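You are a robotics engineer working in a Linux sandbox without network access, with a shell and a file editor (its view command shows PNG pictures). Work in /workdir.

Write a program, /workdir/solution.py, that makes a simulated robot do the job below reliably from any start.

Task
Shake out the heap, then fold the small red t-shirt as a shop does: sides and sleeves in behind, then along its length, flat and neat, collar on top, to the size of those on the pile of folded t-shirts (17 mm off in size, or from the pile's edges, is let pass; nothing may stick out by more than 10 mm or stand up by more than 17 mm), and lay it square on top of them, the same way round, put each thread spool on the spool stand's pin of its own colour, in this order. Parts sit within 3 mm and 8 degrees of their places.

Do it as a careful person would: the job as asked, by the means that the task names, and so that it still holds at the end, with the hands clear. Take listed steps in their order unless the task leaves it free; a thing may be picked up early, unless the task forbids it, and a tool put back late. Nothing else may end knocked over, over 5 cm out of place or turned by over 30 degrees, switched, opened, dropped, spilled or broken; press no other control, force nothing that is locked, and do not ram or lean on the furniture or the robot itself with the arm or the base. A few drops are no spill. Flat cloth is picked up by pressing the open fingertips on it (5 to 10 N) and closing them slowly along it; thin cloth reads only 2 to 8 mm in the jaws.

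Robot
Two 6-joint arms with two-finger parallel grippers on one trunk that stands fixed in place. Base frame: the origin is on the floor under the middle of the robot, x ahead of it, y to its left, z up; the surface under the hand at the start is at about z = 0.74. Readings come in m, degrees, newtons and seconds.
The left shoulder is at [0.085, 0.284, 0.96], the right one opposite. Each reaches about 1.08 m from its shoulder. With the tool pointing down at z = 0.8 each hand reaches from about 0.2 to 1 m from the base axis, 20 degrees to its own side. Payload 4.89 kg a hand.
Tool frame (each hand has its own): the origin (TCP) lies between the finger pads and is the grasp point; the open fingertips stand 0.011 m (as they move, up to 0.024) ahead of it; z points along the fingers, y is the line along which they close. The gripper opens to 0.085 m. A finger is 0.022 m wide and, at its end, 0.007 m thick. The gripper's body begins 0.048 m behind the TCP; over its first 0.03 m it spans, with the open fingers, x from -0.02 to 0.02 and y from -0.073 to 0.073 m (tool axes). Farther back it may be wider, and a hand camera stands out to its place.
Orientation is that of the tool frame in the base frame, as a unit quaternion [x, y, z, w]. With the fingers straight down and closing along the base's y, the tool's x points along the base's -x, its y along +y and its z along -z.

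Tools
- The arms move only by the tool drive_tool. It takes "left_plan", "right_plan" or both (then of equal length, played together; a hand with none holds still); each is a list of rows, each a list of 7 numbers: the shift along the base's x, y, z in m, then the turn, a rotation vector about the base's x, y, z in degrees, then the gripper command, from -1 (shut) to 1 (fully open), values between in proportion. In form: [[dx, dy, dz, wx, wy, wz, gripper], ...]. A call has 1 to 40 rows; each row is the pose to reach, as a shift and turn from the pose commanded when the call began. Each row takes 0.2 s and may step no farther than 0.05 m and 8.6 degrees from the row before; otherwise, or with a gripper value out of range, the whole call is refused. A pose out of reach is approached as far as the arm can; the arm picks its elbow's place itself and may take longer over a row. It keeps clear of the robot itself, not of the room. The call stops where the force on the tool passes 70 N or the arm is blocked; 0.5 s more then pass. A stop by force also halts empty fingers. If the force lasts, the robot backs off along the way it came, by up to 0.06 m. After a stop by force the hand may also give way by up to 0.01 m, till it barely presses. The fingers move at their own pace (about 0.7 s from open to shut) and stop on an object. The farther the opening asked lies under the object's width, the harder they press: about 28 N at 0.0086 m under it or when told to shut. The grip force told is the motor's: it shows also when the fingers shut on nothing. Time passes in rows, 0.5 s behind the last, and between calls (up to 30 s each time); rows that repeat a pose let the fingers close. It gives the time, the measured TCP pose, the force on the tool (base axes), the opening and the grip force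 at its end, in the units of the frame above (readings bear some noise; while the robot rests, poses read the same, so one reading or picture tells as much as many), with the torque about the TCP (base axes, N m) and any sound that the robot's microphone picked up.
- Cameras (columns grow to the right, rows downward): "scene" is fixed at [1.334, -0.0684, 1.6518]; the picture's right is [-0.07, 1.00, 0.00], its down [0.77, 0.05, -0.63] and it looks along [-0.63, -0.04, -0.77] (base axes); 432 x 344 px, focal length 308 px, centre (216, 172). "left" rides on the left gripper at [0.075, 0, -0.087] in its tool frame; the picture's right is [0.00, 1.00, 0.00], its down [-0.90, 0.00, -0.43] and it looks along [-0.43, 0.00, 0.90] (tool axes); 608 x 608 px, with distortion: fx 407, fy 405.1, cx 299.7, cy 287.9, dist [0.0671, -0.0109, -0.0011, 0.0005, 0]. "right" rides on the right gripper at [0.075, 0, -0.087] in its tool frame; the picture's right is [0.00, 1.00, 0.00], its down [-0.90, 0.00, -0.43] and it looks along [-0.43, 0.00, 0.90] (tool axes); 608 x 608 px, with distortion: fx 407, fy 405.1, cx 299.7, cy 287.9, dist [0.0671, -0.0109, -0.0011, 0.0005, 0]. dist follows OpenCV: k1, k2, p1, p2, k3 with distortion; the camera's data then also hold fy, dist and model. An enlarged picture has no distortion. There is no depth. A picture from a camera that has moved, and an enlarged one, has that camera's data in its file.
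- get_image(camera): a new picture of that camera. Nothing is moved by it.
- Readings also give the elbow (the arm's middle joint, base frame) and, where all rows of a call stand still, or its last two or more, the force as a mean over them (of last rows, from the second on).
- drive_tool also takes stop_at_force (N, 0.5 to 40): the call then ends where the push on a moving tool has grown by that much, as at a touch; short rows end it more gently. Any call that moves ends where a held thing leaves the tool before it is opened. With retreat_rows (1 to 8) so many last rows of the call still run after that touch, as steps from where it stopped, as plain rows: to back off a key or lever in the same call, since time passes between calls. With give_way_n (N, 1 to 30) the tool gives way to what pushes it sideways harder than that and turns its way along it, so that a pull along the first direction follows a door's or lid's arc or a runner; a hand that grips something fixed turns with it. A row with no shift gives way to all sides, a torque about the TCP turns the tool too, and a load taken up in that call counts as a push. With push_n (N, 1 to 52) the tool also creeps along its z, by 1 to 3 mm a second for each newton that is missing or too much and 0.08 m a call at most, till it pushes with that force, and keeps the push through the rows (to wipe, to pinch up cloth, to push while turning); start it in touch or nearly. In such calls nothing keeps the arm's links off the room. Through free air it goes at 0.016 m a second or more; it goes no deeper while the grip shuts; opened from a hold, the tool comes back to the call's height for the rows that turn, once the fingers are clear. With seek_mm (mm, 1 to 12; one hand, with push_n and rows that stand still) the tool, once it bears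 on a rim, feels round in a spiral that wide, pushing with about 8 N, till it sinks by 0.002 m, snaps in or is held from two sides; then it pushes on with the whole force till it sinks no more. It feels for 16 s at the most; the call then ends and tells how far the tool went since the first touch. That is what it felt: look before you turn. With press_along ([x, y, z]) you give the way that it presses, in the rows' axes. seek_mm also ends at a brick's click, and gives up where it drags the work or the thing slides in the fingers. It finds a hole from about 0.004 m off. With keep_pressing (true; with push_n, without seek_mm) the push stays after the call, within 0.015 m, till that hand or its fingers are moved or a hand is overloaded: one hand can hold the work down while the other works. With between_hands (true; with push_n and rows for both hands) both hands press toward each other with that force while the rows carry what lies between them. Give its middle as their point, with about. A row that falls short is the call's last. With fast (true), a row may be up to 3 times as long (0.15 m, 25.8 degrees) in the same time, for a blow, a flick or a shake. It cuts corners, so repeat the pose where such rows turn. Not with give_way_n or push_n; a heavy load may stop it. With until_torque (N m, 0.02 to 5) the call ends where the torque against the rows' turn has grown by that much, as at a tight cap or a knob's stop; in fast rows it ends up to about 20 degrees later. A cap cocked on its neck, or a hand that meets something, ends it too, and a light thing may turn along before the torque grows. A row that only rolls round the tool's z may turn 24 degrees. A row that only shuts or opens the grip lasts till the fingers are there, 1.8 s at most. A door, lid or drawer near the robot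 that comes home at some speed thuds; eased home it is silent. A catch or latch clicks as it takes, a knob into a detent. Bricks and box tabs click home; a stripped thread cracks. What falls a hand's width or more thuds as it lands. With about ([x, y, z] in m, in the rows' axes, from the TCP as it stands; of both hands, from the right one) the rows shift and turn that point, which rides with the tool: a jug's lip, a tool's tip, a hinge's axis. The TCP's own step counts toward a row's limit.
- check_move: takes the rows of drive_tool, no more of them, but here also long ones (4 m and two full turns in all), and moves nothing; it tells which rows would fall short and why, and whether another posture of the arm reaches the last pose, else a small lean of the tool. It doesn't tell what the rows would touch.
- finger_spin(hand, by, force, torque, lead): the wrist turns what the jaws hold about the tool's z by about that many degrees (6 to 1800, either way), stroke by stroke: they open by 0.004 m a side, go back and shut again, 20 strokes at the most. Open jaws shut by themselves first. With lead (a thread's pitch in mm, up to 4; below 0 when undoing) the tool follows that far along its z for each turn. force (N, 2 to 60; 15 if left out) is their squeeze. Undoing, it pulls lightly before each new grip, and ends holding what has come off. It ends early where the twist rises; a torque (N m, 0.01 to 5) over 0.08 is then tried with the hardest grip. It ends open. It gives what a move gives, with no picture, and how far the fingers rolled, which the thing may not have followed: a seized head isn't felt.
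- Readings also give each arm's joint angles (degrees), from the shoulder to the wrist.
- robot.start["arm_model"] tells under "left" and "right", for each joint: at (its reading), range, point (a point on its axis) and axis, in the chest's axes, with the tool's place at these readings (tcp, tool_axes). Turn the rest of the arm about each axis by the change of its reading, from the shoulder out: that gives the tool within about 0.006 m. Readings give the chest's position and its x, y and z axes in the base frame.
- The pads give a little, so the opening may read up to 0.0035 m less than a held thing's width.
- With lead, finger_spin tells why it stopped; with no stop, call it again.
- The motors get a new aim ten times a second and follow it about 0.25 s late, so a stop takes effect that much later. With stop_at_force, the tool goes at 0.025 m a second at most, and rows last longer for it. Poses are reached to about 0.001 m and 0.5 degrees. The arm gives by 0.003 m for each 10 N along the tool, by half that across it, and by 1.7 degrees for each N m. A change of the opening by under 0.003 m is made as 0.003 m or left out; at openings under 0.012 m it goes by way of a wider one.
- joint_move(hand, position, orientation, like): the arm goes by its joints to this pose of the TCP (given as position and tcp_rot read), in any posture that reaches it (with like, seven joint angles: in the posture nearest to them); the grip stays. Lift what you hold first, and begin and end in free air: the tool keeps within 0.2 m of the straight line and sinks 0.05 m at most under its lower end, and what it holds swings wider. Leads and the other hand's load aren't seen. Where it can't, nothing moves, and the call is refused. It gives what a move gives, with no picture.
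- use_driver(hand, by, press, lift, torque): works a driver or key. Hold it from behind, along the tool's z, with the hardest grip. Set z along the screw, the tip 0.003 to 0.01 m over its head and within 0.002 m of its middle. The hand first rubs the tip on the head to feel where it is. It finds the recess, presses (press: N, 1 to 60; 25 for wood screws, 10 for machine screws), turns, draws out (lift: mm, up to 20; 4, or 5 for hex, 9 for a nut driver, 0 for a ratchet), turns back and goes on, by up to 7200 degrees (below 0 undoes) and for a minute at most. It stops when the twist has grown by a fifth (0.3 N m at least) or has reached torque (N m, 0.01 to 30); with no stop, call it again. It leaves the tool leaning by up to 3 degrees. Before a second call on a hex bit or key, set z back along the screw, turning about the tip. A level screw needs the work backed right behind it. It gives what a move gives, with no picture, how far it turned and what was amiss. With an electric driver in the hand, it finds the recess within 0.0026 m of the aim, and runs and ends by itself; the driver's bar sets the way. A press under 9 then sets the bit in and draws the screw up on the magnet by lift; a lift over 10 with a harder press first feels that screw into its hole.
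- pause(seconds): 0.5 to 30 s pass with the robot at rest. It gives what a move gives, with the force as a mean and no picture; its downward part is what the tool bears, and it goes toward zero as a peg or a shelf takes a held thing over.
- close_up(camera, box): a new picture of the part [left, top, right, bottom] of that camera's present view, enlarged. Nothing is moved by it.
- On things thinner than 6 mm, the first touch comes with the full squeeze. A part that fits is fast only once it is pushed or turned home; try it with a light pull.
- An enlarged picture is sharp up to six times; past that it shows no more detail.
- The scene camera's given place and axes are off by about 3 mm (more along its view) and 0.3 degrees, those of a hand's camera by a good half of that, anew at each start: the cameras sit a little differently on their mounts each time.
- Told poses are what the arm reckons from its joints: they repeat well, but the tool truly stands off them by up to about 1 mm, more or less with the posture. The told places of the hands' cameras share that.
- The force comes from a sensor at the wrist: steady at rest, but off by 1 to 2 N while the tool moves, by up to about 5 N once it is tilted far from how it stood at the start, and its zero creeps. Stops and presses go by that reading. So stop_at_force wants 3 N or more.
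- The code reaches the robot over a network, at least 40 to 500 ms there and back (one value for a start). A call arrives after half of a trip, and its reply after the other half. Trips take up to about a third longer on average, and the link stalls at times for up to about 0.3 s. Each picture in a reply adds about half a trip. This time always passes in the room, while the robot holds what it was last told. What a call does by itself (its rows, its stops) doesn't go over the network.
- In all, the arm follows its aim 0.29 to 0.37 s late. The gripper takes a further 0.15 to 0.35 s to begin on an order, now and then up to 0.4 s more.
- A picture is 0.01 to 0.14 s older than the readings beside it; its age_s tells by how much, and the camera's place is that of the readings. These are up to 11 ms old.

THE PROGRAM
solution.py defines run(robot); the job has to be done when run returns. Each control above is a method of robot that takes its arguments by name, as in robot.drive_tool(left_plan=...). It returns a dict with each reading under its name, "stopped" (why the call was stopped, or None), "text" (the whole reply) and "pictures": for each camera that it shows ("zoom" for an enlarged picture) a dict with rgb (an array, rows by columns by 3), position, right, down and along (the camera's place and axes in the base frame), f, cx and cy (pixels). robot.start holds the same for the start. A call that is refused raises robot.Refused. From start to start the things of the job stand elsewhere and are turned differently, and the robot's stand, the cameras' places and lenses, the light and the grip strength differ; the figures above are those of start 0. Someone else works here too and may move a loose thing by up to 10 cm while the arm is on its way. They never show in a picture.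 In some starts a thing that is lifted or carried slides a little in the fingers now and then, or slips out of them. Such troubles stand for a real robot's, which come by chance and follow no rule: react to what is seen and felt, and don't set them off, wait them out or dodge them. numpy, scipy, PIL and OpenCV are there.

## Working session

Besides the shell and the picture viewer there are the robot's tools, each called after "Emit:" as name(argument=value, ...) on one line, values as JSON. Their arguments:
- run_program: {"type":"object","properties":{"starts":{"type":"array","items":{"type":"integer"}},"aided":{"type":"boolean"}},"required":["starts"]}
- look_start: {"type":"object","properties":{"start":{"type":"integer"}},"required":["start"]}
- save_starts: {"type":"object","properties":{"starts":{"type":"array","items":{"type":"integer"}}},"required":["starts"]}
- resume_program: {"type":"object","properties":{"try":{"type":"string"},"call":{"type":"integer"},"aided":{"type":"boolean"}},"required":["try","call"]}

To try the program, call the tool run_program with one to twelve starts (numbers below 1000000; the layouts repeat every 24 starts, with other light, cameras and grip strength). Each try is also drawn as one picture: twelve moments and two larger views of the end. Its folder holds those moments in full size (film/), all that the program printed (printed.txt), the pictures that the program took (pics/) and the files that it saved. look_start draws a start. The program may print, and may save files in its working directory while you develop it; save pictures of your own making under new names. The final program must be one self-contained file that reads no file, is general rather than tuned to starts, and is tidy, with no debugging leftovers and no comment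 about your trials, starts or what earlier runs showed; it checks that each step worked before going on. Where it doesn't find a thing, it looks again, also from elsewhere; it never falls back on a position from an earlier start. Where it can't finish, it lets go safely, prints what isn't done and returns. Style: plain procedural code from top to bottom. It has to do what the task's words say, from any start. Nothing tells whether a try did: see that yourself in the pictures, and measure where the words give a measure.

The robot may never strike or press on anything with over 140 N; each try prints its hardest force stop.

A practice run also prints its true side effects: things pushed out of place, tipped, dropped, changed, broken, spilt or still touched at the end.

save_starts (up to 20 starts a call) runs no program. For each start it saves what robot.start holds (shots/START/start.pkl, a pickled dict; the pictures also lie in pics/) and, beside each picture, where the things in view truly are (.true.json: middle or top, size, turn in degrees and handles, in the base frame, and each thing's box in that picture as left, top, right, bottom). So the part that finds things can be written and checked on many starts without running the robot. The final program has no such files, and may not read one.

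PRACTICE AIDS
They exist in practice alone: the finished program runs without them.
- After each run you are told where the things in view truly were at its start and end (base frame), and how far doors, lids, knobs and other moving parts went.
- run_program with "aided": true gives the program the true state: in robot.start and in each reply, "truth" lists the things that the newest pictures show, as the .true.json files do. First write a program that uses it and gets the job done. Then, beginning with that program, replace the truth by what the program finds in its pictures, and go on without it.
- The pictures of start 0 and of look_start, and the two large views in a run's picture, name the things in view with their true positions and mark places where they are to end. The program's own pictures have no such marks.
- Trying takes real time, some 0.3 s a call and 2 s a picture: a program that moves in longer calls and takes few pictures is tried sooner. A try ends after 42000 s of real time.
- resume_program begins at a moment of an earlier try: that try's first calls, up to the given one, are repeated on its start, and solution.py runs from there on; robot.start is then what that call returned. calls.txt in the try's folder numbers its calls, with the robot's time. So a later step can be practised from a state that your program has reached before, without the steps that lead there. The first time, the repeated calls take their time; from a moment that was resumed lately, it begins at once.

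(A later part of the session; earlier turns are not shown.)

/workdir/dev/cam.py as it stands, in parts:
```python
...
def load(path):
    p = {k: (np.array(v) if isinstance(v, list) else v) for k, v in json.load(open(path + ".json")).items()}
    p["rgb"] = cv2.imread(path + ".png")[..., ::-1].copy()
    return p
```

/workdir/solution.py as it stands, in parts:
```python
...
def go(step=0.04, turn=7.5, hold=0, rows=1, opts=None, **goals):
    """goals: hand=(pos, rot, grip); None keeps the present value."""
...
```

```bash
cd /workdir; cat > dev/p0.py <<'E'
"""Shake out, fold and stack the red t-shirt, then put the thread spools on their pins."""
import cv2
import numpy as np
from scipy.spatial.transform import Rotation

HANDS = ("left", "right")
SIDE = {"left": 1, "right": -1}
TABLE = 0.74
LAYER = 0.004  # thickness of one layer of cloth
OPEN = 0.085
CAMERA = np.array([0.075, 0.0, -0.087])  # place of a hand's camera in the tool frame

robot = None
aim = {}  # hand -> commanded pose: x, y, z, yaw, lean along x, lean along y, opening
base = {}  # hand -> foot of the arm
reading = {}  # the newest reply


class Stuck(Exception):
    """A step could not be done."""


# ---------------------------------------------------------------- poses and reach

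def unit(v):
    v = np.asarray(v, float)
    return v / max(np.linalg.norm(v), 1e-9)


def along(degrees):
    return np.array([np.cos(np.radians(degrees)), np.sin(np.radians(degrees))])


def bearing(v):
    return float(np.degrees(np.arctan2(v[1], v[0])))


def wrap(degrees, period=360):
    return (degrees + period / 2) % period - period / 2


def pose(xy, z, yaw=0.0, lean=(0.0, 0.0), width=OPEN):
    """Fingers down, turned by yaw, their tips swung by lean (degrees towards x and y)."""
    return np.array([xy[0], xy[1], z, yaw, lean[0], lean[1], width], float)


def moved(p, dx=0.0, dy=0.0, dz=0.0, width=None):
    p = p + np.array([dx, dy, dz, 0, 0, 0, 0])
    if width is not None:
        p[6] = width
    return p


def rotation(p):
    lean = Rotation.from_rotvec([p[5], -p[4], 0], degrees=True)
    return lean * Rotation.from_euler("z", p[3], degrees=True) * Rotation.from_quat([0, 1, 0, 0])


def fingers(p):
    return rotation(p).apply([0, 0, 1])


def tip_length(width):
    """How far the fingertips stand ahead of the TCP at this opening."""
    return 0.024 - 0.05715 + np.sqrt(0.05715 ** 2 - (width / 2 - 0.0055) ** 2)


def tips_at(xy, z, yaw=0.0, lean=(0.0, 0.0), width=0.0):
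    """The pose with the lowest edge of the fingertips at height z over xy."""
    p = pose(xy, z + 0.011 * np.sin(np.radians(np.hypot(*lean))), yaw, lean, width)
    p[:3] -= fingers(p) * tip_length(width)
    return p


def measured(hand):
    """The pose that the hand reports, with its yaw counted on from the commanded one."""
    turn = Rotation.from_quat(reading[hand + "_tcp_rot"])
    z = turn.apply([0, 0, 1])
    lean = unit(z[:2]) * np.degrees(np.arccos(np.clip(-z[2], -1, 1)))
    place = reading[hand + "_position"]
    p = pose(place, place[2], 0, lean, reading[hand + "_width"])
    upright = Rotation.from_rotvec([-lean[1], lean[0], 0], degrees=True) * turn
    before = aim[hand][3] if hand in aim else 0.0
    p[3] = before + wrap(bearing(-upright.apply([1, 0, 0])) - before)
    return p


def reachable(hand, p):
    """Whether the arm (elbow up, 0.425 and 0.392 m long) takes this pose with some room to spare."""
    z = fingers(p)
    wrist = p[:3] - 0.242 * z - base[hand]
    radius = np.hypot(*wrist[:2])
    if radius < 0.22:
        return False
    heading = bearing(wrist) + SIDE[hand] * np.degrees(np.arcsin(0.134 / radius))
    across = np.append(along(heading + 90), 0)
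    forearm_end = wrist - 0.1 * unit(np.cross(across, z)) + SIDE[hand] * 0.134 * across
    return 0.2 < np.linalg.norm(forearm_end) < 0.8 and abs(p[3] - heading) < 168


# ---------------------------------------------------------------- moving

def note(reply):
    reading.clear()
    reading.update(reply)
    return reply


def force(hand):
    return np.array(reading[hand + "_contact_force"], float)


def line(start, end, step=0.045, rows=1):
    """Rows from one pose to another; step is in metres a row."""
    turn = abs(end[3] - start[3]) + np.linalg.norm(end[4:6] - start[4:6])
    rows = max(rows, int(np.ceil(np.linalg.norm(end[:3] - start[:3]) / step)), int(np.ceil(turn / 8.2)))
    return [start + (end - start) * k / rows for k in range(1, rows + 1)]


def route(hand, poses, step=0.045):
    rows = []
    for p in poses:
        rows += line(rows[-1] if rows else aim[hand], p, step)
    return rows


def play(tracks, **options):
    """Play rows (hand -> list of poses) together. Tells whether they ran to their end."""
    count = max(len(rows) for rows in tracks.values())
    for first in range(0, count, 40):
        plans = {}
        for hand, rows in tracks.items():
            rows = (list(rows) + [rows[-1]] * count)[first:min(first + 40, count)]
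            back = rotation(aim[hand]).inv()
            plans[hand + "_plan"] = [
                [float(v) for v in (*(p[:3] - aim[hand][:3]), *(rotation(p) * back).as_rotvec(degrees=True),
                                    np.clip(2 * p[6] / OPEN - 1, -1, 1))] for p in rows]
            aim[hand] = rows[-1].copy()
        note(robot.drive_tool(**plans, **options))
        whole = not reading["stopped"]
        for hand in tracks:
            now = measured(hand)
            now[:3] -= 0.00045 * force(hand) * (np.linalg.norm(force(hand)) > 3)
            off = np.linalg.norm(now[:3] - aim[hand][:3])
            askew = np.degrees((rotation(now) * rotation(aim[hand]).inv()).magnitude())
            if off > 0.012 or askew > 4:
                whole = False
            if not whole or "push_n" in options or (off > 0.002 and np.linalg.norm(force(hand)) < 3):
                aim[hand][:3] = now[:3]
            if askew > 1 and not whole:
                aim[hand][3:6] = now[3:6]
        if not whole:
            return False
    return True


def move(goals, step=0.045, rows=1, **options):
    """Move the hands (hand -> pose) in straight lines, arriving together."""
    rows = max(len(line(aim[hand], p, step, rows)) for hand, p in goals.items())
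    return play({hand: line(aim[hand], p, step, rows) for hand, p in goals.items()}, **options)


# ---------------------------------------------------------------- seeing

def project(pic, points):
    """Pixels at which a picture shows these points."""
    d = np.asarray(points, float) - pic["position"]
    depth = np.maximum(d @ pic["along"], 1e-3)
    x, y = np.clip(d @ pic["right"] / depth, -1.5, 1.5), np.clip(d @ pic["down"] / depth, -1.5, 1.5)
    if pic.get("dist") is not None:
        k1, k2, p1, p2, k3 = pic["dist"]
        r2 = x * x + y * y
        k = 1 + r2 * (k1 + r2 * (k2 + r2 * k3))
        x, y = x * k + 2 * p1 * x * y + p2 * (r2 + 2 * x * x), y * k + p1 * (r2 + 2 * y * y) + 2 * p2 * x * y
    return np.stack([pic["cx"] + pic["f"] * x, pic["cy"] + pic.get("fy", pic["f"]) * y], -1)


def top_view(pic, centre, half, z=TABLE, res=0.001, hand=True):
    """The picture laid on the level plane at z. Rows run along x, columns along y."""
    origin = np.asarray(centre[:2], float) - half
    steps = [np.arange(int(2 * h / res)) * res for h in np.broadcast_to(half, 2)]
    xy = np.stack(np.meshgrid(*steps, indexing="ij"), -1) + origin
    uv = project(pic, np.dstack([xy, np.full(xy.shape[:2], z)])).astype(np.float32)
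    rows, columns = pic["rgb"].shape[:2]
    seen = (uv[..., 0] > 1) & (uv[..., 0] < columns - 2) & (uv[..., 1] > 1) & (uv[..., 1] < rows - 2)
    if hand:  # the open fingers hide the lower corners
        x, y = (uv[..., 0] - pic["cx"]) / pic["f"], (uv[..., 1] - pic["cy"]) / pic["f"]
        seen &= (y < 0.12) | ((np.abs(x) < 0.31) & (y < 0.6))
    rgb = cv2.remap(pic["rgb"], uv[..., 0], uv[..., 1], cv2.INTER_LINEAR)
    return {"rgb": rgb, "seen": seen, "xy": xy, "origin": origin, "res": res, "pic": pic}


def tints(rgb):
    """Redness, yellowness and brightness, the first two free of shading."""
    c = cv2.GaussianBlur(rgb.astype(np.float32), (0, 0), 0.8) + 6
    return np.log(c[..., 0] / c[..., 1]), np.log(c[..., 1] / c[..., 2]), c.max(-1)


def table_mask(view):
    red, yellow, bright = tints(view["rgb"])
    return (red > -0.3) & (red < 0.16) & (yellow > 0.02) & (yellow < 0.4) & (bright > 55) & view["seen"]


def red_mask(view):
    red, yellow, bright = tints(view["rgb"])
    return (red > 0.28) & (yellow < 0.2 + 0.3 * red) & (bright > 45) & view["seen"]


def yellow_mask(view):
    red, yellow, bright = tints(view["rgb"])
    return (yellow > 0.48) & (red > 0.02) & (red < 0.1 + 0.4 * yellow) & (bright > 60) & view["seen"]


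def disc(radius):
    return cv2.getStructuringElement(cv2.MORPH_ELLIPSE, (2 * int(radius) + 1,) * 2)


def largest(mask, view, neck=0.004):
    """The largest patch of a mask with its holes filled; bridges thinner than twice neck are cut."""
    mask = cv2.morphologyEx(mask.astype(np.uint8), cv2.MORPH_OPEN, disc(neck / view["res"]))
    contours = cv2.findContours(mask, cv2.RETR_EXTERNAL, cv2.CHAIN_APPROX_NONE)[0]
    patch = np.zeros_like(mask)
    if contours:
        cv2.drawContours(patch, [max(contours, key=cv2.contourArea)], 0, 1, -1)
    return patch > 0


def outline(mask, view):
    contour = max(cv2.findContours(mask.astype(np.uint8), cv2.RETR_EXTERNAL, cv2.CHAIN_APPROX_NONE)[0], key=len)
    return contour[:, 0, ::-1] * view["res"] + view["origin"]


def area(mask, view):
    return mask.sum() * view["res"] ** 2


def picture(camera):
    return robot.get_image(camera=camera)["pictures"][camera]


def viewing(hand, xy, height, yaw=0.0):
    """A pose whose camera sees xy from that height, as nearly from above as the arm can."""
    outward = unit(np.asarray(xy[:2]) - base[hand][:2])
    for slant in sorted(range(-40, 60, 2), key=abs):
        p = pose(xy, TABLE + height, yaw, slant * outward - 12.5 * along(yaw))
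        p[:2] -= outward * height * np.tan(np.radians(slant))
        p[:3] -= rotation(p).apply(CAMERA)
        if reachable(hand, p):
            return p
    raise Stuck("a place on the table is out of the cameras' reach")
E
cat > dev/p1.py <<'E'


# ---------------------------------------------------------------- the table and what is on it

def find_table():
    """Outline of the table top, and rough places of the heap and the pile, from the scene camera."""
    view = top_view(picture("scene"), (0.75, 0.0), np.array([0.65, 1.1]), TABLE, 0.004, hand=False)
    top = largest(table_mask(view), view, 0.012)
    if area(top, view) < 0.2:
        return None
    points = view["xy"][top]
    low, high = points.min(0), points.max(0)
    inside = np.all((view["xy"] > low) & (view["xy"] < high), -1)
    heap = largest(red_mask(view) & inside, view, 0.016)
    pile = largest(yellow_mask(view) & inside, view, 0.03)
    if area(heap, view) < 0.004 or area(pile, view) < 0.015:
        return None
    eye = view["pic"]["position"]
    lowered = lambda xy, height: xy + (eye[:2] - xy) * height / (eye[2] - TABLE)
    return {"low": low, "high": high, "heap": lowered(view["xy"][heap].mean(0), 0.04),
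            "pile": lowered(view["xy"][pile].mean(0), 0.04)}


def on_table(view, room):
    return (view["xy"][..., 0] > room["low"][0] - 0.005) & (view["xy"][..., 0] < room["low"][0] + 0.69) & \
           (view["xy"][..., 1] > room["low"][1] - 0.005)


def see_shirt(pic, centre, room):
    view = top_view(pic, centre, 0.36, TABLE + 0.003)
    mask = largest(red_mask(view) & on_table(view, room), view, 0.002)
    if area(mask, view) < 0.008:
        return None
    view["mask"] = mask
    view["edge"] = outline(mask, view)
    view["points"] = view["xy"][mask]
    view["whole"] = not (cv2.dilate(mask.astype(np.uint8), disc(4)).astype(bool) & ~view["seen"]).any()
    return view


def look_at_shirt(hand, centre, room, height):
    """The shirt's outline from above; where it isn't seen whole, from a better place."""
    for _ in range(4):
        move({hand: viewing(hand, centre, height)})
        shirt = see_shirt(picture(hand), centre, room)
        if shirt and shirt["whole"]:
            return shirt
        if shirt:
            centre = (shirt["edge"].min(0) + shirt["edge"].max(0)) / 2
        height = min(height + 0.05, 0.56)
    if shirt:
        return shirt
    raise Stuck("the shirt is not to be seen")


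def farthest_tips(shirt, inset):
    """Grip points at the two tips of the outline that lie farthest apart, the left one first."""
    hull = cv2.convexHull(shirt["edge"].astype(np.float32))[:, 0].astype(float)
    gaps = np.linalg.norm(hull[:, None] - hull[None], axis=-1)
    spots = []
    for tip in hull[list(np.unravel_index(gaps.argmax(), gaps.shape))]:
        near = shirt["points"][np.linalg.norm(shirt["points"] - tip, axis=1) < 0.04]
        spots.append(tip + inset * unit(near.mean(0) - tip))
    return sorted(spots, key=lambda spot: -spot[1])


# ---------------------------------------------------------------- handling cloth

def reaching(hand, xy, z, yaws, width=0.0, least=0.0):
    """Tips at xy, z with one of these yaws, leaning about the closing line no more than the reach takes."""
    for lean in sorted(range(-24, 51, 2), key=abs):
        for yaw in yaws:
            p = tips_at(xy, z, yaw, -lean * along(yaw), width)
            if abs(lean) >= least and reachable(hand, p) and reachable(hand, moved(p, dz=0.04)):
                return p
    return None


def pinch(spots, shifts=None):
    """Press the fingertips on the cloth (hand -> pose) and shut them. Tells which hands hold cloth."""
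    tracks = {}
    for hand, p in spots.items():
        tracks[hand] = route(hand, [moved(p, dz=0.05), moved(p, dz=0.012)]) + [moved(p, dz=0.004), p]
    play(tracks)
    tracks = {}
    for hand, p in spots.items():
        shut = moved(p, *(shifts or {}).get(hand, (0, 0)), width=0.0)
        shut[:3] -= fingers(p) * (tip_length(0.0) - tip_length(p[6]) + 0.001)
        tracks[hand] = line(aim[hand], shut, rows=V.get("close", 2))
    play(tracks)
    return [hand for hand in spots if reading[hand + "_width"] > 0.0015]
E
cat > dev/harness.py <<'E'


# ======================= development harness
import time as _time
V = {}
_B = {(705,290,994):0,(605,190,898):1,(505,390,798):2,(755,340,1033):3,(605,240,877):4,(505,390,797):5,(655,240,943):6,(505,290,772):7,(705,290,1026):8,(555,140,846):9,(605,340,926):10,(705,340,1000):11,(655,240,983):12,(655,390,929):13,(605,290,919):14,(705,290,1020):15,(705,290,1001):16,(505,390,778):17,(655,240,974):18,(655,240,946):19,(455,40,741):20,(655,340,980):21,(655,340,971):22,(505,390,815):23}


class Spy:
    def __init__(s, r):
        s.r, s.start, s.Refused, s.n, s.truth = r, r.start, r.Refused, 0, r.start.get("truth")

    def __getattr__(s, name):
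        def call(**kw):
            t0 = _time.time()
            out = getattr(s.r, name)(**kw)
            s.n += 1
            msg = "#%d %s t=%s real=%.0f" % (s.n, name, out.get("time_s"), _time.time() - t0)
            if name == "drive_tool":
                msg += " rows=%d" % len(kw.get("left_plan") or kw.get("right_plan"))
                for h in HANDS:
                    if h + "_plan" in kw:
                        msg += " %s%s w=%.4f F=%s" % (h[0], out[h + "_position"], out[h + "_width"], out[h + "_contact_force"])
                extra = [l for l in out["text"].split("\n") if not l.startswith(("left_", "right_", "chest", "time_s", "left joints", "right joints"))]
                msg += " " + " ".join(extra)[:300]
            else:
                msg += " " + str(kw)[:80]
            if name == "get_image" and out.get("truth"):
                s.truth = out["truth"]
                for x in out["truth"]:
                    if "red t-" in x["name"]:
                        msg += "\n   TRUTH own %s neck %s open %s top %s corners %s" % (x["own_corners"], x["neck"], x["lies_open"], x["top_z"], x["corners"])
            print(msg, flush=True)
            return out
        return call


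def layout(r):
    t = r.start.get("truth")
    if not t:
        return None
    try:
        b = [x for x in t if "board" in x["name"]][0]["centre"]
        c = [x for x in t if "red t-" in x["name"]][0]["centre"]
    except IndexError:
        return None
    return _B.get((round(b[0] * 1000), round(b[1] * 1000), round(c[0] * 1000)))


def true_shirt():
    return [x for x in robot.truth if "red t-" in x["name"]][0]


def peek(tag, centre, half=0.3):
    pic = robot.start["pictures"]["scene"]
    c = np.array(centre, float)
    uv = project(pic, c)
    r = half * pic["f"] / ((c - pic["position"]) @ pic["along"])
    box = [max(0, uv[0] - r), max(0, uv[1] - 0.8 * r), min(432, uv[0] + r), min(344, uv[1] + 0.8 * r)]
    try:
        z = robot.close_up(camera="scene", box=[int(b) for b in box])["pictures"]["zoom"]
        cv2.imwrite("k_%s.png" % tag, z["rgb"][..., ::-1])
    except robot.Refused as e:
        print("peek refused", e)


def keep(tag, view, marks=()):
    im = view["rgb"].copy()
    im[~view["seen"]] //= 2
    for m in marks:
        q = (np.asarray(m[:2]) - view["origin"]) / view["res"]
        cv2.circle(im, (int(q[1]), int(q[0])), 4, (0, 0, 255), 1)
    cv2.imwrite("k_%s.png" % tag, im[..., ::-1])


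def setup(r):
    global robot
    robot = Spy(r)
    note(r.start)
    for hand in HANDS:
        aim[hand] = measured(hand)
        if aim[hand][6] < 0.013:
            aim[hand][6] = 0.0
        base[hand] = np.array(r.start["chest position"]) + np.array([0.06, 0.42 * SIDE[hand], 0])
E
cat > dev/t3.py <<'E'
import sys,pickle,json
exec(open('dev/p0.py').read()+open('dev/p1.py').read())
for s in range(24):
    d=pickle.load(open(f'shots/{s}/start.pkl','rb'))
    t=json.load(open(f'shots/{s}/pics/000_scene.true.json'))['things']
    b=[x for x in t if 'board' in x['name']][0]['centre']; near=b[0]-0.225; yc=b[1]-0.355
    c=[x for x in t if 'red t-' in x['name']][0]
    picture=lambda cam: d['pictures'][cam]
    r=find_table()
    for h in HANDS: base[h]=np.array([0.06,0.42*SIDE[h],0.96])
    f=[x['centre'][:2] for x in t if 'folded' in x['name']]
    p=reaching('right',np.array(c['own_corners'][3][:2]),0.741,[0],0.035)
    print(s,np.round(r['low']-[near,yc],3),np.round(r['high']-[near,yc],3),np.round(r['heap']-c['centre'][:2],3),np.round(r['pile']-f[0],3) if f else None, np.round(viewing('right',r['heap'],0.36),2), None if p is None else np.round(p[3:6]))
E
python3 dev/t3.py
```

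```text
0 [ 0.012 -0.583] [0.688 0.593] [0.015 0.007] None [ 0.79 -0.39  1.06  0.   29.47  1.61  0.08] None
1 [-0.004 -0.583] [0.68  0.593] [0.004 0.003] [ 0.005 -0.001] [ 0.78 -0.47  1.04  0.   19.39 -2.61  0.08] [ 0. 22.  0.]
2 [-0.    -0.583] [0.672 0.589] [0.002 0.012] None [ 0.74 -0.35  1.03  0.    9.37  2.39  0.08] [0. 8. 0.]
3 [ 0.014 -0.593] [0.686 0.575] [0.001 0.016] [0.004 0.002] [ 0.82 -0.43  1.06  0.   29.49 -0.69  0.08] None
4 [ 0.012 -0.865] [0.68  0.587] [-0.004  0.027] [0.003 0.018] [ 0.76 -0.41  1.04  0.   17.5   0.25  0.08] [ 0. 16.  0.]
5 [-0.008 -0.579] [0.68  0.597] [0.003 0.01 ] [0.003 0.008] [ 0.73 -0.34  1.03  0.   11.29  3.19  0.08] [0. 6. 0.]
6 [-0.002 -0.577] [0.682 0.607] [-0.004  0.006] None [ 0.78 -0.48  1.05  0.   23.38 -2.98  0.08] None
7 [-0.004 -0.587] [0.68  0.585] [0.011 0.009] None [ 0.74 -0.46  1.02  0.    7.45 -1.35  0.08] [0. 0. 0.]
8 [ 0.    -0.583] [0.684 0.597] [0.018 0.002] [ 0.009 -0.   ] [ 0.81 -0.41  1.07  0.   31.5   0.52  0.08] None
9 [ 0.002 -0.581] [0.686 0.595] [0.014 0.006] None [ 0.76 -0.59  1.04  0.   16.49 -7.72  0.08] [ 0. 10.  0.]
10 [ 0.004 -0.585] [0.68  0.591] [-0.007 -0.   ] [ 0.005 -0.006] [ 0.78 -0.42  1.05  0.   21.5   0.24  0.08] [ 0. 22.  0.]
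11 [ 0.004 -0.589] [0.684 0.591] [0.012 0.001] [ 0.001 -0.004] [ 0.8  -0.4   1.06  0.   29.48  1.23  0.08] None
12 [-0.002 -0.585] [0.686 0.607] [-0.001  0.002] [ 0.009 -0.001] [ 0.79 -0.44  1.06  0.   27.48 -1.29  0.08] None
13 [-0.002 -0.587] [0.682 0.593] [ 0.003 -0.008] [ 0.001 -0.006] [ 0.78 -0.32  1.05  0.   23.07  5.54  0.08] None
14 [ 0.    -0.583] [0.68  0.593] [-0.     0.005] None [ 0.78 -0.43  1.05  0.   21.49 -0.61  0.08] None
15 [ 0.004 -0.507] [0.68  0.597] [-0.007  0.001] [-0.005  0.005] [ 0.8  -0.43  1.06  0.   29.5  -0.45  0.08] None
16 [-0.084 -0.879] [0.684 0.565] [0.    0.012] [-0.006  0.001] [ 0.81 -0.39  1.06  0.   27.47  1.61  0.08] None
17 [-0.    -0.583] [0.68  0.585] [-0.008 -0.001] [-0.002 -0.003] [ 0.72 -0.38  1.02  0.    7.45  1.35  0.08] [0. 0. 0.]
18 [ 0.01  -0.585] [0.686 0.587] [0.019 0.005] None [ 0.8  -0.47  1.06  0.   27.41 -2.71  0.08] None
19 [-0.002 -0.577] [0.674 0.595] [0.002 0.015] [-0.005  0.006] [ 0.79 -0.44  1.05  0.   23.49 -0.95  0.08] [ 0. 24.  0.]
20 [-0.13  -0.717] [0.698 0.587] [0.031 0.012] [0.028 0.006] [  0.7   -0.68   1.03   0.    11.23 -10.63   0.08] [0. 0. 0.]
21 [ 0.006 -0.581] [0.686 0.603] [0.002 0.004] [ 0.007 -0.   ] [ 0.79 -0.38  1.06  0.   27.44  2.12  0.08] None
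22 [-0.006 -0.593] [0.678 0.583] [ 0.002 -0.006] [-0.005 -0.008] [ 0.8  -0.38  1.05  0.   25.43  2.23  0.08] None
23 [-0.012 -0.579] [0.672 0.597] [0.006 0.006] [-0.005  0.004] [ 0.74 -0.33  1.03  0.   13.25  3.57  0.08] [0. 4. 0.]
```

```bash
cd /workdir; python3 - <<'E'
s=open('dev/p0.py').read()
s=s.replace("unit(np.cross(across, z))","unit(np.cross(z, across))")
open('dev/p0.py','w').write(s)
s=open('dev/p1.py').read()
s=s.replace("""    points = view["xy"][top]
    low, high = points.min(0), points.max(0)
""","""    rows, columns = (np.flatnonzero(top.sum(axis) > share * top.sum(axis).max()) for axis, share in ((1, 0.3), (0, 0.25)))
    low, high = view["xy"][rows[0], columns[0]], view["xy"][rows[-1], columns[-1]]
""").replace("range(-24, 51, 2)","range(-32, 51, 2)")
open('dev/p1.py','w').write(s)
E
python3 dev/t3.py
```

```text
0 [ 0.016 -0.579] [0.688 0.593] [0.015 0.007] None [ 0.95 -0.39  1.03  0.    9.48  0.84  0.08] [0. 2. 0.]
1 [ 0.    -0.583] [0.676 0.593] [0.004 0.003] [ 0.006 -0.001] [ 0.9  -0.48  1.01  0.   -0.54 -0.98  0.08] [0. 0. 0.]
2 [-0.    -0.579] [0.672 0.589] [0.002 0.012] None [  0.85  -0.34   1.     0.   -12.5    0.     0.08] [0. 0. 0.]
3 [ 0.014 -0.589] [0.686 0.495] [0.001 0.017] [0.004 0.002] [ 0.95 -0.43  1.03  0.   13.5  -0.41  0.08] [ 0. 10.  0.]
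4 [ 0.012 -0.865] [0.68  0.563] [-0.004  0.027] [0.003 0.018] [ 0.89 -0.41  1.01  0.   -4.5   0.07  0.08] [0. 0. 0.]
5 [ 0.004 -0.579] [0.68  0.597] [0.003 0.01 ] [0.003 0.008] [  0.85  -0.32   1.     0.   -10.52   0.27   0.08] [0. 0. 0.]
6 [ 0.002 -0.577] [0.678 0.607] [-0.004  0.006] None [ 0.92 -0.49  1.02  0.    3.45 -1.33  0.08] [0. 0. 0.]
7 [-0.    -0.583] [0.676 0.585] [0.011 0.009] None [  0.84  -0.47   1.     0.   -12.5   -0.     0.08] [0. 0. 0.]
8 [ 0.004 -0.583] [0.684 0.593] [0.018 0.002] [ 0.009 -0.   ] [ 0.96 -0.41  1.03  0.   13.5   0.31  0.08] [0. 0. 0.]
9 [ 0.01  -0.581] [0.682 0.595] [0.014 0.006] None [ 0.87 -0.62  1.01  0.   -2.84 -2.57  0.08] [0. 0. 0.]
10 [ 0.004 -0.585] [0.676 0.587] [-0.007 -0.   ] [ 0.005 -0.006] [ 0.91 -0.41  1.01  0.    1.5   0.1   0.08] [0. 0. 0.]
11 [ 0.004 -0.589] [0.664 0.587] [0.012 0.001] [ 0.001 -0.004] [ 0.94 -0.4   1.03  0.   11.49  0.7   0.08] [0. 0. 0.]
12 [ 0.002 -0.585] [0.686 0.603] [-0.001  0.002] [ 0.009 -0.001] [ 0.94 -0.45  1.02  0.    7.49 -0.64  0.08] [0. 0. 0.]
13 [ 0.002 -0.587] [0.682 0.593] [ 0.003 -0.008] [ 0.001 -0.006] [ 0.91 -0.3   1.02  0.    3.31  2.46  0.08] [0. 0. 0.]
14 [ 0.    -0.583] [0.676 0.589] [-0.     0.005] None [ 0.91 -0.43  1.01  0.    1.5  -0.25  0.08] [0. 0. 0.]
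15 [ 0.008 -0.467] [0.68  0.597] [-0.007  0.001] [-0.006  0.01 ] [ 0.94 -0.43  1.03  0.   11.5  -0.26  0.08] [0. 6. 0.]
16 [ 0.004 -0.875] [0.684 0.517] [0.    0.012] [-0.006  0.001] [ 0.94 -0.39  1.03  0.    9.48  0.88  0.08] [0. 0. 0.]
17 [ 0.004 -0.583] [0.676 0.585] [-0.008 -0.001] [-0.002 -0.003] [  0.82  -0.37   1.     0.   -12.5    0.     0.08] [0. 0. 0.]
18 [ 0.014 -0.585] [0.682 0.583] [0.019 0.005] None [ 0.94 -0.48  1.03  0.    9.45 -1.49  0.08] [0. 0. 0.]
19 [-0.002 -0.577] [0.674 0.595] [0.002 0.015] [-0.005  0.006] [ 0.92 -0.44  1.02  0.    3.49 -0.42  0.08] [0. 0. 0.]
20 [ 0.026 -0.585] [0.698 0.587] [0.031 0.012] [0.029 0.006] [ 0.81 -0.73  1.    0.   -8.85 -1.64  0.08] [0. 0. 0.]
21 [ 0.01  -0.581] [0.686 0.603] [0.002 0.004] [ 0.007 -0.   ] [ 0.94 -0.38  1.02  0.    7.47  1.06  0.08] [0. 0. 0.]
22 [-0.002 -0.593] [0.674 0.583] [ 0.002 -0.006] [-0.005 -0.008] [ 0.93 -0.37  1.02  0.    7.47  1.17  0.08] [0. 0. 0.]
23 [-0.008 -0.579] [0.672 0.597] [0.006 0.006] [-0.005  0.004] [ 0.86 -0.32  1.    0.   -8.54  0.55  0.08] [0. 0. 0.]
```

```bash
cd /workdir; cat >> dev/p1.py <<'E'


def in_reach(hand, xy, z, yaw, lean=(0.0, 0.0), width=0.0):
    """Tips at xy, z, swung outward as far as the reach takes."""
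    outward = unit(np.asarray(xy) - base[hand][:2])
    for extra in range(0, 60):
        p = tips_at(xy, z, yaw, np.asarray(lean) + extra * outward, width)
        if reachable(hand, p):
            return p
    return tips_at(xy, z, yaw, lean, width)


def tips(hand):
    return aim[hand][:3] + fingers(aim[hand]) * tip_length(aim[hand][6])


def stepped(hand, poses, start=None, longest=0.048):
    """The poses as rows, with rows put in between where a step is too long."""
    rows = []
    for p in poses:
        rows += line(rows[-1] if rows else aim[hand] if start is None else start, p, longest)
    return rows


def together(paths, longest=0.048, **options):
    """Play paths (hand -> equally many poses) so that the hands pass their poses at the same time."""
    tracks = {hand: [] for hand in paths}
    for poses in zip(*paths.values()):
        starts = [tracks[hand][-1] if tracks[hand] else aim[hand] for hand in paths]
        rows = max(len(line(a, b, longest)) for a, b in zip(starts, poses))
        for hand, a, b in zip(paths, starts, poses):
            tracks[hand] += line(a, b, longest, rows)
    return play(tracks, **options)


def letting_go(p, width=0.03, rise=0.07):
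    return [moved(p, width=width), moved(p, dz=rise, width=width)]


def abreast(x, y, z, gap, lean=0.0):
    """Poses of both hands side by side, closing along x."""
    return {hand: in_reach(hand, (x, y + SIDE[hand] * gap / 2), z, -90 * SIDE[hand], (lean, 0)) for hand in HANDS}


def both(poses):
    return {hand: [p[hand] for p in poses] for hand in HANDS}


def shake(x, y, z, gap):
    beats = [abreast(x + dx, y, z + dz, gap) for dx, dz in [(0.04, 0.04), (-0.04, -0.02)] * 2 + [(0.0, 0.0)]]
    together(both(beats), 0.14, fast=True)


def lay_out(start, end, y, length, gap):
    """Lower what hangs from both hands, drawing it along the table from x = start to end, and let go."""
    path = []
    for k in np.linspace(0, 1, 9):
        path.append(abreast(start + (end - start) * k, y, TABLE + 0.008 + length * (1 - k) * (1 + 0.3 * k), gap))
    paths = both(path)
    together({hand: p + [p[-1]] + letting_go(p[-1]) for hand, p in paths.items()})


def hem_corners(shirt):
    edge = shirt["edge"]
    far = edge[edge[:, 0] > edge[:, 0].max() - 0.1]
    return [far[(far @ np.array([1, SIDE[hand]])).argmax()] for hand in HANDS]
E
cat > dev/e3.py <<'E'


def fold_arc(start, line_y, extra=0.009, top=0.85):
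    d = start[1] - line_y
    s = np.sign(d)
    out = []
    for t in np.linspace(0, np.pi, 7)[1:]:
        p = start.copy()
        p[1] = line_y + d * np.cos(t) + s * extra * t / np.pi
        p[2] += 0.002 + top * abs(d) * np.sin(t) + 0.014 * t / np.pi
        out.append(p)
    return out


def run(r):
    setup(r)
    L = layout(r)
    order = [0, 1, 2, 3, 4, 5, 7, 8, 9, 10, 13, 20]
    k = order.index(L)
    V.update(inset=[0.010, 0.018, 0.026][k % 3], close=[1, 2, 4, 2][k // 3], full=k % 2 == 0, same=L in (2, 5, 7),
             corner=[(0.03, 0.012), (0.024, 0.014), (0.024, 0.019), (0.024, 0.008)][k % 4])
    print("layout", L, V)
    b = [x for x in r.start["truth"] if "board" in x["name"]][0]["centre"]
    near, yc = b[0] - 0.225, b[1] - 0.355 - 0.035
    cx = max(near + 0.03, 0.36)
    room = find_table()
    move({"left": pose((0.45, max(yc + 0.42, 0.25)), 1.05)})
    shirt = look_at_shirt("right", room["heap"], room, 0.34)
    a, bb = farthest_tips(shirt, 0.018)
    keep("0heap", shirt, [a, bb])
    yaw = bearing(a - base["right"][:2])
    p = reaching("right", a, TABLE + 0.002, [yaw], 0.035)
    move({"right": moved(p, dz=0.14)})
    print("held", pinch({"right": p}))
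    goal = np.array([min(near + 0.40, 0.85), yc + 0.10])
    mid = np.array([a[0] - 0.02, a[1] + 0.18])
    path = [moved(aim["right"], dz=0.015), in_reach("right", mid, TABLE + 0.02, yaw), in_reach("right", goal, TABLE + 0.01, yaw)]
    together({"right": path + [path[-1]] + letting_go(path[-1], rise=0.12)})
    shirt = look_at_shirt("right", goal + [0.04, -0.11], room, 0.36)
    a, bb = farthest_tips(shirt, 0.018)
    keep("1dragged", shirt, [a, bb])
    spots = {"left": reaching("left", a, TABLE + 0.002, [bearing(bb - a)], 0.035), "right": reaching("right", bb, TABLE + 0.002, [bearing(a - bb)], 0.035)}
    move({h: moved(p, dz=0.14) for h, p in spots.items()})
    print("held", pinch(spots))
    x = min(cx + 0.3, 0.8)
    together({h: [moved(aim[h], dz=0.04), p] for h, p in abreast(x, yc, TABLE + 0.35, 0.36).items()})
    move(abreast(x, yc, TABLE + 0.35, 0.47), step=0.01, stop_at_force=3.5)
    gap = tips("left")[1] - tips("right")[1] - 0.012
    print("gap", gap)
    shake(x, yc, TABLE + 0.35, gap)
    peek("2hang", (x, yc, 0.95))
    lay_out(cx + 0.34, cx + 0.03, yc, 0.29, gap)
    move({"left": pose((0.45, max(yc + 0.42, 0.25)), 1.05), "right": viewing("right", (cx + 0.17, yc), 0.48)})
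    shirt = look_at_shirt("right", (cx + 0.17, yc), room, 0.48)
    a, bb = hem_corners(shirt)
    print("hem", a, bb, np.linalg.norm(a - bb))
    v = unit(a - bb)
    u = np.array([v[1], -v[0]])
    pa, pb = a - 0.022 * v - V["inset"] * u, bb + 0.022 * v - V["inset"] * u
    keep("3laid", shirt, [a, bb, pa, pb])
    spots = {"left": reaching("left", pa, TABLE + 0.001, [bearing(-v)], 0.035), "right": reaching("right", pb, TABLE + 0.001, [bearing(v)], 0.035)}
    move({h: moved(p, dz=0.1) for h, p in spots.items()})
    print("held", pinch(spots))
    gap = np.linalg.norm(pa - pb) + 0.003
    if V["full"]:
        together(both([abreast(cx + 0.2, yc, TABLE + 0.2, gap), abreast(cx + 0.05, yc, TABLE + 0.42, gap)]))
        shake(cx + 0.05, yc, TABLE + 0.42, gap)
        peek("4hang", (cx, yc, 0.95))
        lay_out(cx - 0.02, cx + 0.37, yc, 0.37, gap)
    else:
        together(both([abreast(cx + 0.2, yc, TABLE + 0.2, gap), abreast(cx + 0.03, yc, TABLE + 0.39, gap)]))
        peek("4hang", (cx, yc, 0.95))
        lay_out(cx + 0.0, cx + 0.37, yc, 0.355, gap)
    move({"left": pose((0.45, max(yc + 0.42, 0.25)), 1.05), "right": viewing("right", (cx + 0.19, yc), 0.52)})
    shirt = look_at_shirt("right", (cx + 0.19, yc), room, 0.52)
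    keep("5flat", shirt)
    t = true_shirt()
    own = np.array(t["own_corners"])[:, :2]
    ym = own[:2, 1].mean()
    hem = {"left": own[0], "right": own[1]}
    cuff = {"left": own[3], "right": own[2]}
    w, inset = V["corner"]

    def fold(jobs, stagger):
        spots, shifts, lines = {}, {}, {}
        for hand, (xy, s, w) in jobs.items():
            spots[hand] = reaching(hand, xy, TABLE + 0.001, [0], w)
            shifts[hand] = (0, -s * (w / 2 - 0.003))
            lines[hand] = ym + s * 0.090
        move({h: moved(p, dz=0.1) for h, p in spots.items()})
        print("held", pinch(spots, shifts))
        arcs = {h: fold_arc(aim[h], lines[h]) for h in jobs}
        if stagger:
            for h in jobs:
                together({h: arcs[h]})
                peek("%s_%d" % (h, robot.n), (cx + 0.19, yc, 0.75))
                rel = letting_go(arcs[h][-1], 0.024)
                together({h: rel + [moved(rel[-1], dy=SIDE[h] * 0.15, dz=0.03)]})
        else:
            together(arcs)
            peek("both_%d" % robot.n, (cx + 0.19, yc, 0.75))
            together({h: letting_go(arcs[h][-1], 0.024) for h in jobs})

    def see(tag):
        move({"left": pose((0.45, max(yc + 0.42, 0.25)), 1.05)})
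        keep(tag, look_at_shirt("right", (cx + 0.19, yc), room, 0.5))

    if V["same"]:
        for own_hand, other in (("left", "right"), ("right", "left")):
            s = SIDE[own_hand]
            fold({own_hand: (hem[own_hand] + [-0.016, -s * inset], s, w), other: (cuff[own_hand] + [0.008, -s * 0.022], s, 0.03)}, False)
            move({h: moved(aim[h], dy=SIDE[h] * 0.15, dz=0.1) for h in HANDS})
            see("6side" if s > 0 else "7side")
    else:
        fold({h: (cuff[h] + [0.008, -SIDE[h] * 0.022], SIDE[h], 0.03) for h in HANDS}, True)
        see("6side")
        t = true_shirt()
        own = np.array(t["own_corners"])[:, :2]
        ym = own[:2, 1].mean()
        hem = {"left": own[0], "right": own[1]}
        fold({h: (hem[h] + [-0.016, -SIDE[h] * inset], SIDE[h], w) for h in HANDS}, True)
        see("7side")
    peek("8end", (cx + 0.19, yc, 0.75))
E
cat > dev/fake.py <<'E'
"""Dry run of solution.py against a kinematic stub, to catch slips before a slow try."""
import sys,pickle,json,os,numpy as np,cv2
from scipy.spatial.transform import Rotation as R
class Refused(Exception): pass
class Fake:
    Refused=Refused
    def __init__(s,n):
        s.start=pickle.load(open(f'/workdir/shots/{n}/start.pkl','rb'))
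        s.truth=json.load(open(f'/workdir/shots/{n}/pics/000_scene.true.json'))['things']
        s.start['truth']=s.truth
        s.st={k:v for k,v in s.start.items() if k not in('pictures','arm_model')}
        s.poly=None
    def drive_tool(s,**kw):
        lim=(0.15,25.8) if kw.get('fast') else (0.05,8.6)
        for h in('left','right'):
            pl=kw.get(h+'_plan')
            if not pl: continue
            json.dumps(pl); assert 1<=len(pl)<=40
            prev=np.zeros(7)
            for i,row in enumerate(np.array(pl)):
                if np.linalg.norm(row[:3]-prev[:3])>lim[0]+1e-9 or np.degrees((R.from_rotvec(row[3:6],degrees=True)*R.from_rotvec(prev[3:6],degrees=True).inv()).magnitude())>lim[1]: raise Refused(f'row {i} too long {row-prev}')
                prev=row
            s.st[h+'_position']=list(np.round(np.array(s.st[h+'_position'])+prev[:3],4))
            s.st[h+'_tcp_rot']=list((R.from_rotvec(prev[3:6],degrees=True)*R.from_quat(s.st[h+'_tcp_rot'])).as_quat())
            s.st[h+'_width']=max(0.0035,(prev[6]+1)*0.0425)
        s.st['time_s']=round(s.st['time_s']+0.2*len(pl)+0.7,1)
        return dict(s.st,pictures={})
    def pause(s,**kw): return dict(s.st,pictures={})
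    def close_up(s,**kw): return dict(s.st,pictures={'zoom':s.start['pictures']['scene']})
    def get_image(s,camera):
        if camera=='scene': return dict(s.st,pictures=s.start['pictures'])
        p=dict(s.start['pictures'][camera]); r=R.from_quat(s.st[camera+'_tcp_rot'])
        p['position']=np.array(s.st[camera+'_position'])+r.apply([0.075,0,-0.087]); p['right']=r.apply([0,1,0]); p['down']=r.apply([-0.903,0,-0.43]); p['along']=r.apply([-0.43,0,0.903])
        im=np.zeros((608,608,3),np.uint8)+np.array([150,170,150],np.uint8)
        cv2.fillPoly(im,[np.array([[150,60],[450,60],[450,150],[410,150],[410,320],[190,320],[190,150],[150,150]])],(190,80,70))
        p['rgb']=im
        return dict(s.st,pictures={camera:p})
if __name__=='__main__':
    import io,contextlib,traceback
    src=open('/workdir/solution.py').read(); os.makedirs('/tmp/fake',exist_ok=True); os.chdir('/tmp/fake')
    for n in map(int,sys.argv[1:]):
        g={}; exec(compile(src,'/workdir/solution.py','exec'),g); f=Fake(n); buf=io.StringIO()
        try:
            with contextlib.redirect_stdout(buf): g['run'](f)
            print(n,'ok',f.st['time_s'],buf.getvalue().strip().split('\n')[-1][:100])
        except Exception: print(n,buf.getvalue()[-400:]); traceback.print_exc(limit=-3)
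E
cat dev/p0.py dev/p1.py dev/harness.py dev/e3.py > solution.py; python3 dev/fake.py 0 1 2 3 4 5 7 8 9 10 13 20 2>&1 | tail -60
```

```text
                                            ~~~^^^^
TypeError: object of type 'NoneType' has no len()
Traceback (most recent call last):
  File "/workdir/solution.py", line 139, in play
    note(robot.drive_tool(**plans, **options))
         ~~~~~~~~~~~~~~~~^^^^^^^^^^^^^^^^^^^^
  File "/workdir/solution.py", line 423, in call
    out = getattr(s.r, name)(**kw)
  File "/workdir/dev/fake.py", line 26, in drive_tool
    s.st['time_s']=round(s.st['time_s']+0.2*len(pl)+0.7,1)
                                            ~~~^^^^
TypeError: object of type 'NoneType' has no len()
0 layout 0 {'inset': 0.01, 'close': 1, 'full': True, 'same': False, 'corner': (0.03, 0.012)}
#1 get_image t=0.0 real=0 {'camera': 'scene'}
   TRUTH own [[0.917, -0.371, 0.741], [0.988, -0.386, 0.741], [1.011, -0.5, 0.741], [0.964, -0.301, 0.741]] neck [1.067, -0.438, 0.745] open 0.21 top 0.851 corners [[0.913, -0.312, 0.744], [1.004, -0.518, 0.748], [1.075, -0.463, 0.742], [0.956, -0.275, 0.743]]

1 ayout 1 {'inset': 0.018, 'close': 1, 'full': False, 'same': False, 'corner': (0.024, 0.014)}
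#1 get_image t=0.0 real=0 {'camera': 'scene'}
   TRUTH own [[0.82, -0.473, 0.741], [0.892, -0.487, 0.741], [0.916, -0.601, 0.741], [0.867, -0.402, 0.741]] neck [0.971, -0.538, 0.745] open 0.21 top 0.851 corners [[0.815, -0.414, 0.744], [0.909, -0.619, 0.748], [0.98, -0.563, 0.742], [0.858, -0.376, 0.743]]

2 layout 2 {'inset': 0.026, 'close': 1, 'full': True, 'same': True, 'corner': (0.024, 0.019)}
#1 get_image t=0.0 real=0 {'camera': 'scene'}
   TRUTH own [[0.724, -0.322, 0.741], [0.794, -0.345, 0.741], [0.803, -0.461, 0.741], [0.78, -0.258, 0.741]] neck [0.866, -0.406, 0.745] open 0.2 top 0.851 corners [[0.727, -0.263, 0.744], [0.794, -0.478, 0.748], [0.871, -0.431, 0.742], [0.774, -0.231, 0.743]]

3 ayout 3 {'inset': 0.01, 'close': 2, 'full': False, 'same': False, 'corner': (0.024, 0.008)}
#1 get_image t=0.0 real=0 {'camera': 'scene'}
   TRUTH own [[0.956, -0.433, 0.741], [1.027, -0.447, 0.741], [1.051, -0.561, 0.741], [1.003, -0.362, 0.741]] neck [1.106, -0.498, 0.745] open 0.2 top 0.851 corners [[0.951, -0.374, 0.744], [1.044, -0.579, 0.748], [1.115, -0.523, 0.742], [0.994, -0.336, 0.743]]

4 layout 4 {'inset': 0.018, 'close': 2, 'full': True, 'same': False, 'corner': (0.03, 0.012)}
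#1 get_image t=0.0 real=0 {'camera': 'scene'}
   TRUTH own [[0.798, -0.43, 0.741], [0.871, -0.436, 0.741], [0.907, -0.547, 0.741], [0.837, -0.354, 0.741]] neck [0.955, -0.478, 0.745] open 0.21 top 0.851 corners [[0.787, -0.371, 0.744], [0.902, -0.565, 0.748], [0.966, -0.502, 0.742], [0.825, -0.329, 0.743]]

5 layout 5 {'inset': 0.026, 'close': 2, 'full': False, 'same': True, 'corner': (0.024, 0.014)}
#1 get_image t=0.0 real=0 {'camera': 'scene'}
   TRUTH own [[0.72, -0.311, 0.741], [0.791, -0.326, 0.741], [0.814, -0.44, 0.741], [0.767, -0.241, 0.741]] neck [0.87, -0.378, 0.745] open 0.21 top 0.851 corners [[0.716, -0.252, 0.744], [0.807, -0.458, 0.748], [0.878, -0.403, 0.742], [0.759, -0.215, 0.743]]

7 layout 7 {'inset': 0.01, 'close': 4, 'full': True, 'same': True, 'corner': (0.024, 0.019)}
#1 get_image t=0.0 real=0 {'camera': 'scene'}
   TRUTH own [[0.693, -0.472, 0.741], [0.766, -0.474, 0.741], [0.808, -0.583, 0.741], [0.728, -0.395, 0.741]] neck [0.852, -0.512, 0.745] open 0.21 top 0.851 corners [[0.679, -0.415, 0.744], [0.804, -0.601, 0.748], [0.865, -0.535, 0.742], [0.715, -0.37, 0.743]]

8 layout 8 {'inset': 0.018, 'close': 4, 'full': False, 'same': False, 'corner': (0.024, 0.008)}
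#1 get_image t=0.0 real=0 {'camera': 'scene'}
   TRUTH own [[0.951, -0.437, 0.741], [1.019, -0.409, 0.741], [1.101, -0.491, 0.741], [0.952, -0.351, 0.741]] neck [1.113, -0.409, 0.745] open 0.2 top 0.851 corners [[0.915, -0.389, 0.744], [1.105, -0.51, 0.748], [1.134, -0.425, 0.742], [0.93, -0.334, 0.743]]

9 layout 9 {'inset': 0.026, 'close': 4, 'full': True, 'same': False, 'corner': (0.03, 0.012)}
#1 get_image t=0.0 real=0 {'camera': 'scene'}
   TRUTH own [[0.767, -0.635, 0.741], [0.84, -0.635, 0.741], [0.884, -0.743, 0.741], [0.8, -0.557, 0.741]] neck [0.927, -0.671, 0.745] open 0.21 top 0.851 corners [[0.751, -0.578, 0.744], [0.881, -0.762, 0.748], [0.94, -0.694, 0.742], [0.786, -0.533, 0.743]]

10 out 10 {'inset': 0.01, 'close': 2, 'full': False, 'same': False, 'corner': (0.024, 0.014)}
#1 get_image t=0.0 real=0 {'camera': 'scene'}
   TRUTH own [[0.848, -0.427, 0.741], [0.919, -0.412, 0.741], [0.985, -0.508, 0.741], [0.864, -0.343, 0.741]] neck [1.012, -0.429, 0.745] open 0.21 top 0.851 corners [[0.821, -0.374, 0.744], [0.986, -0.527, 0.748], [1.029, -0.448, 0.742], [0.845, -0.323, 0.743]]

13 out 13 {'inset': 0.018, 'close': 2, 'full': True, 'same': False, 'corner': (0.024, 0.019)}
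#1 get_image t=0.0 real=0 {'camera': 'scene'}
   TRUTH own [[0.851, -0.262, 0.741], [0.923, -0.271, 0.741], [0.954, -0.384, 0.741], [0.894, -0.189, 0.741]] neck [1.006, -0.318, 0.745] open 0.21 top 0.851 corners [[0.843, -0.203, 0.744], [0.948, -0.402, 0.748], [1.016, -0.342, 0.742], [0.883, -0.163, 0.743]]

20 ayout 20 {'inset': 0.026, 'close': 2, 'full': False, 'same': False, 'corner': (0.024, 0.008)}
#1 get_image t=0.0 real=0 {'camera': 'scene'}
   TRUTH own [[0.667, -0.779, 0.741], [0.734, -0.75, 0.741], [0.818, -0.831, 0.741], [0.666, -0.694, 0.741]] neck [0.828, -0.748, 0.745] open 0.21 top 0.851 corners [[0.63, -0.732, 0.744], [0.822, -0.85, 0.748], [0.849, -0.764, 0.742], [0.644, -0.677, 0.743]]
```

```bash
cd /workdir; sed -i "s/0.2\*len(pl)+0.7/0.2*len(kw.get('left_plan') or kw.get('right_plan'))+0.7/; s/getvalue()\[-400:\]/getvalue()[-150:]/" dev/fake.py; python3 dev/fake.py 0 1 2 3 4 5 7 8 9 10 13 20 2>&1 | tail -40 | cut -c1-200
```

```text
             ~~~~~^^^^^^^^^^^^
  File "/workdir/solution.py", line 48, in moved
    p = p + np.array([dx, dy, dz, 0, 0, 0, 0])
        ~~^~~~~~~~~~~~~~~~~~~~~~~~~~~~~~~~~~~~
TypeError: unsupported operand type(s) for +: 'NoneType' and 'float'
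Traceback (most recent call last):
  File "/workdir/dev/fake.py", line 44, in <module>
    with contextlib.redirect_stdout(buf): g['run'](f)
                                          ~~~~~~~~^^^
  File "/workdir/solution.py", line 534, in run
    move({h: moved(p, dz=0.14) for h, p in spots.items()})
             ~~~~~^^^^^^^^^^^^
  File "/workdir/solution.py", line 48, in moved
    p = p + np.array([dx, dy, dz, 0, 0, 0, 0])
        ~~^~~~~~~~~~~~~~~~~~~~~~~~~~~~~~~~~~~~
TypeError: unsupported operand type(s) for +: 'NoneType' and 'float'
0 k [1.067, -0.438, 0.745] open 0.21 top 0.851 corners [[0.913, -0.312, 0.744], [1.004, -0.518, 0.748], [1.075, -0.463, 0.742], [0.956, -0.275, 0.743]]

1 ck [0.971, -0.538, 0.745] open 0.21 top 0.851 corners [[0.815, -0.414, 0.744], [0.909, -0.619, 0.748], [0.98, -0.563, 0.742], [0.858, -0.376, 0.743]]

2 ck [0.866, -0.406, 0.745] open 0.2 top 0.851 corners [[0.727, -0.263, 0.744], [0.794, -0.478, 0.748], [0.871, -0.431, 0.742], [0.774, -0.231, 0.743]]

3 ck [1.106, -0.498, 0.745] open 0.2 top 0.851 corners [[0.951, -0.374, 0.744], [1.044, -0.579, 0.748], [1.115, -0.523, 0.742], [0.994, -0.336, 0.743]]

4 k [0.955, -0.478, 0.745] open 0.21 top 0.851 corners [[0.787, -0.371, 0.744], [0.902, -0.565, 0.748], [0.966, -0.502, 0.742], [0.825, -0.329, 0.743]]

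5 ck [0.87, -0.378, 0.745] open 0.21 top 0.851 corners [[0.716, -0.252, 0.744], [0.807, -0.458, 0.748], [0.878, -0.403, 0.742], [0.759, -0.215, 0.743]]

7 ck [0.852, -0.512, 0.745] open 0.21 top 0.851 corners [[0.679, -0.415, 0.744], [0.804, -0.601, 0.748], [0.865, -0.535, 0.742], [0.715, -0.37, 0.743]]

8 neck [1.113, -0.409, 0.745] open 0.2 top 0.851 corners [[0.915, -0.389, 0.744], [1.105, -0.51, 0.748], [1.134, -0.425, 0.742], [0.93, -0.334, 0.743]]

9 ck [0.927, -0.671, 0.745] open 0.21 top 0.851 corners [[0.751, -0.578, 0.744], [0.881, -0.762, 0.748], [0.94, -0.694, 0.742], [0.786, -0.533, 0.743]]

10 k [1.012, -0.429, 0.745] open 0.21 top 0.851 corners [[0.821, -0.374, 0.744], [0.986, -0.527, 0.748], [1.029, -0.448, 0.742], [0.845, -0.323, 0.743]]

13 k [1.006, -0.318, 0.745] open 0.21 top 0.851 corners [[0.843, -0.203, 0.744], [0.948, -0.402, 0.748], [1.016, -0.342, 0.742], [0.883, -0.163, 0.743]]

20 eck [0.828, -0.748, 0.745] open 0.21 top 0.851 corners [[0.63, -0.732, 0.744], [0.822, -0.85, 0.748], [0.849, -0.764, 0.742], [0.644, -0.677, 0.743]]
```

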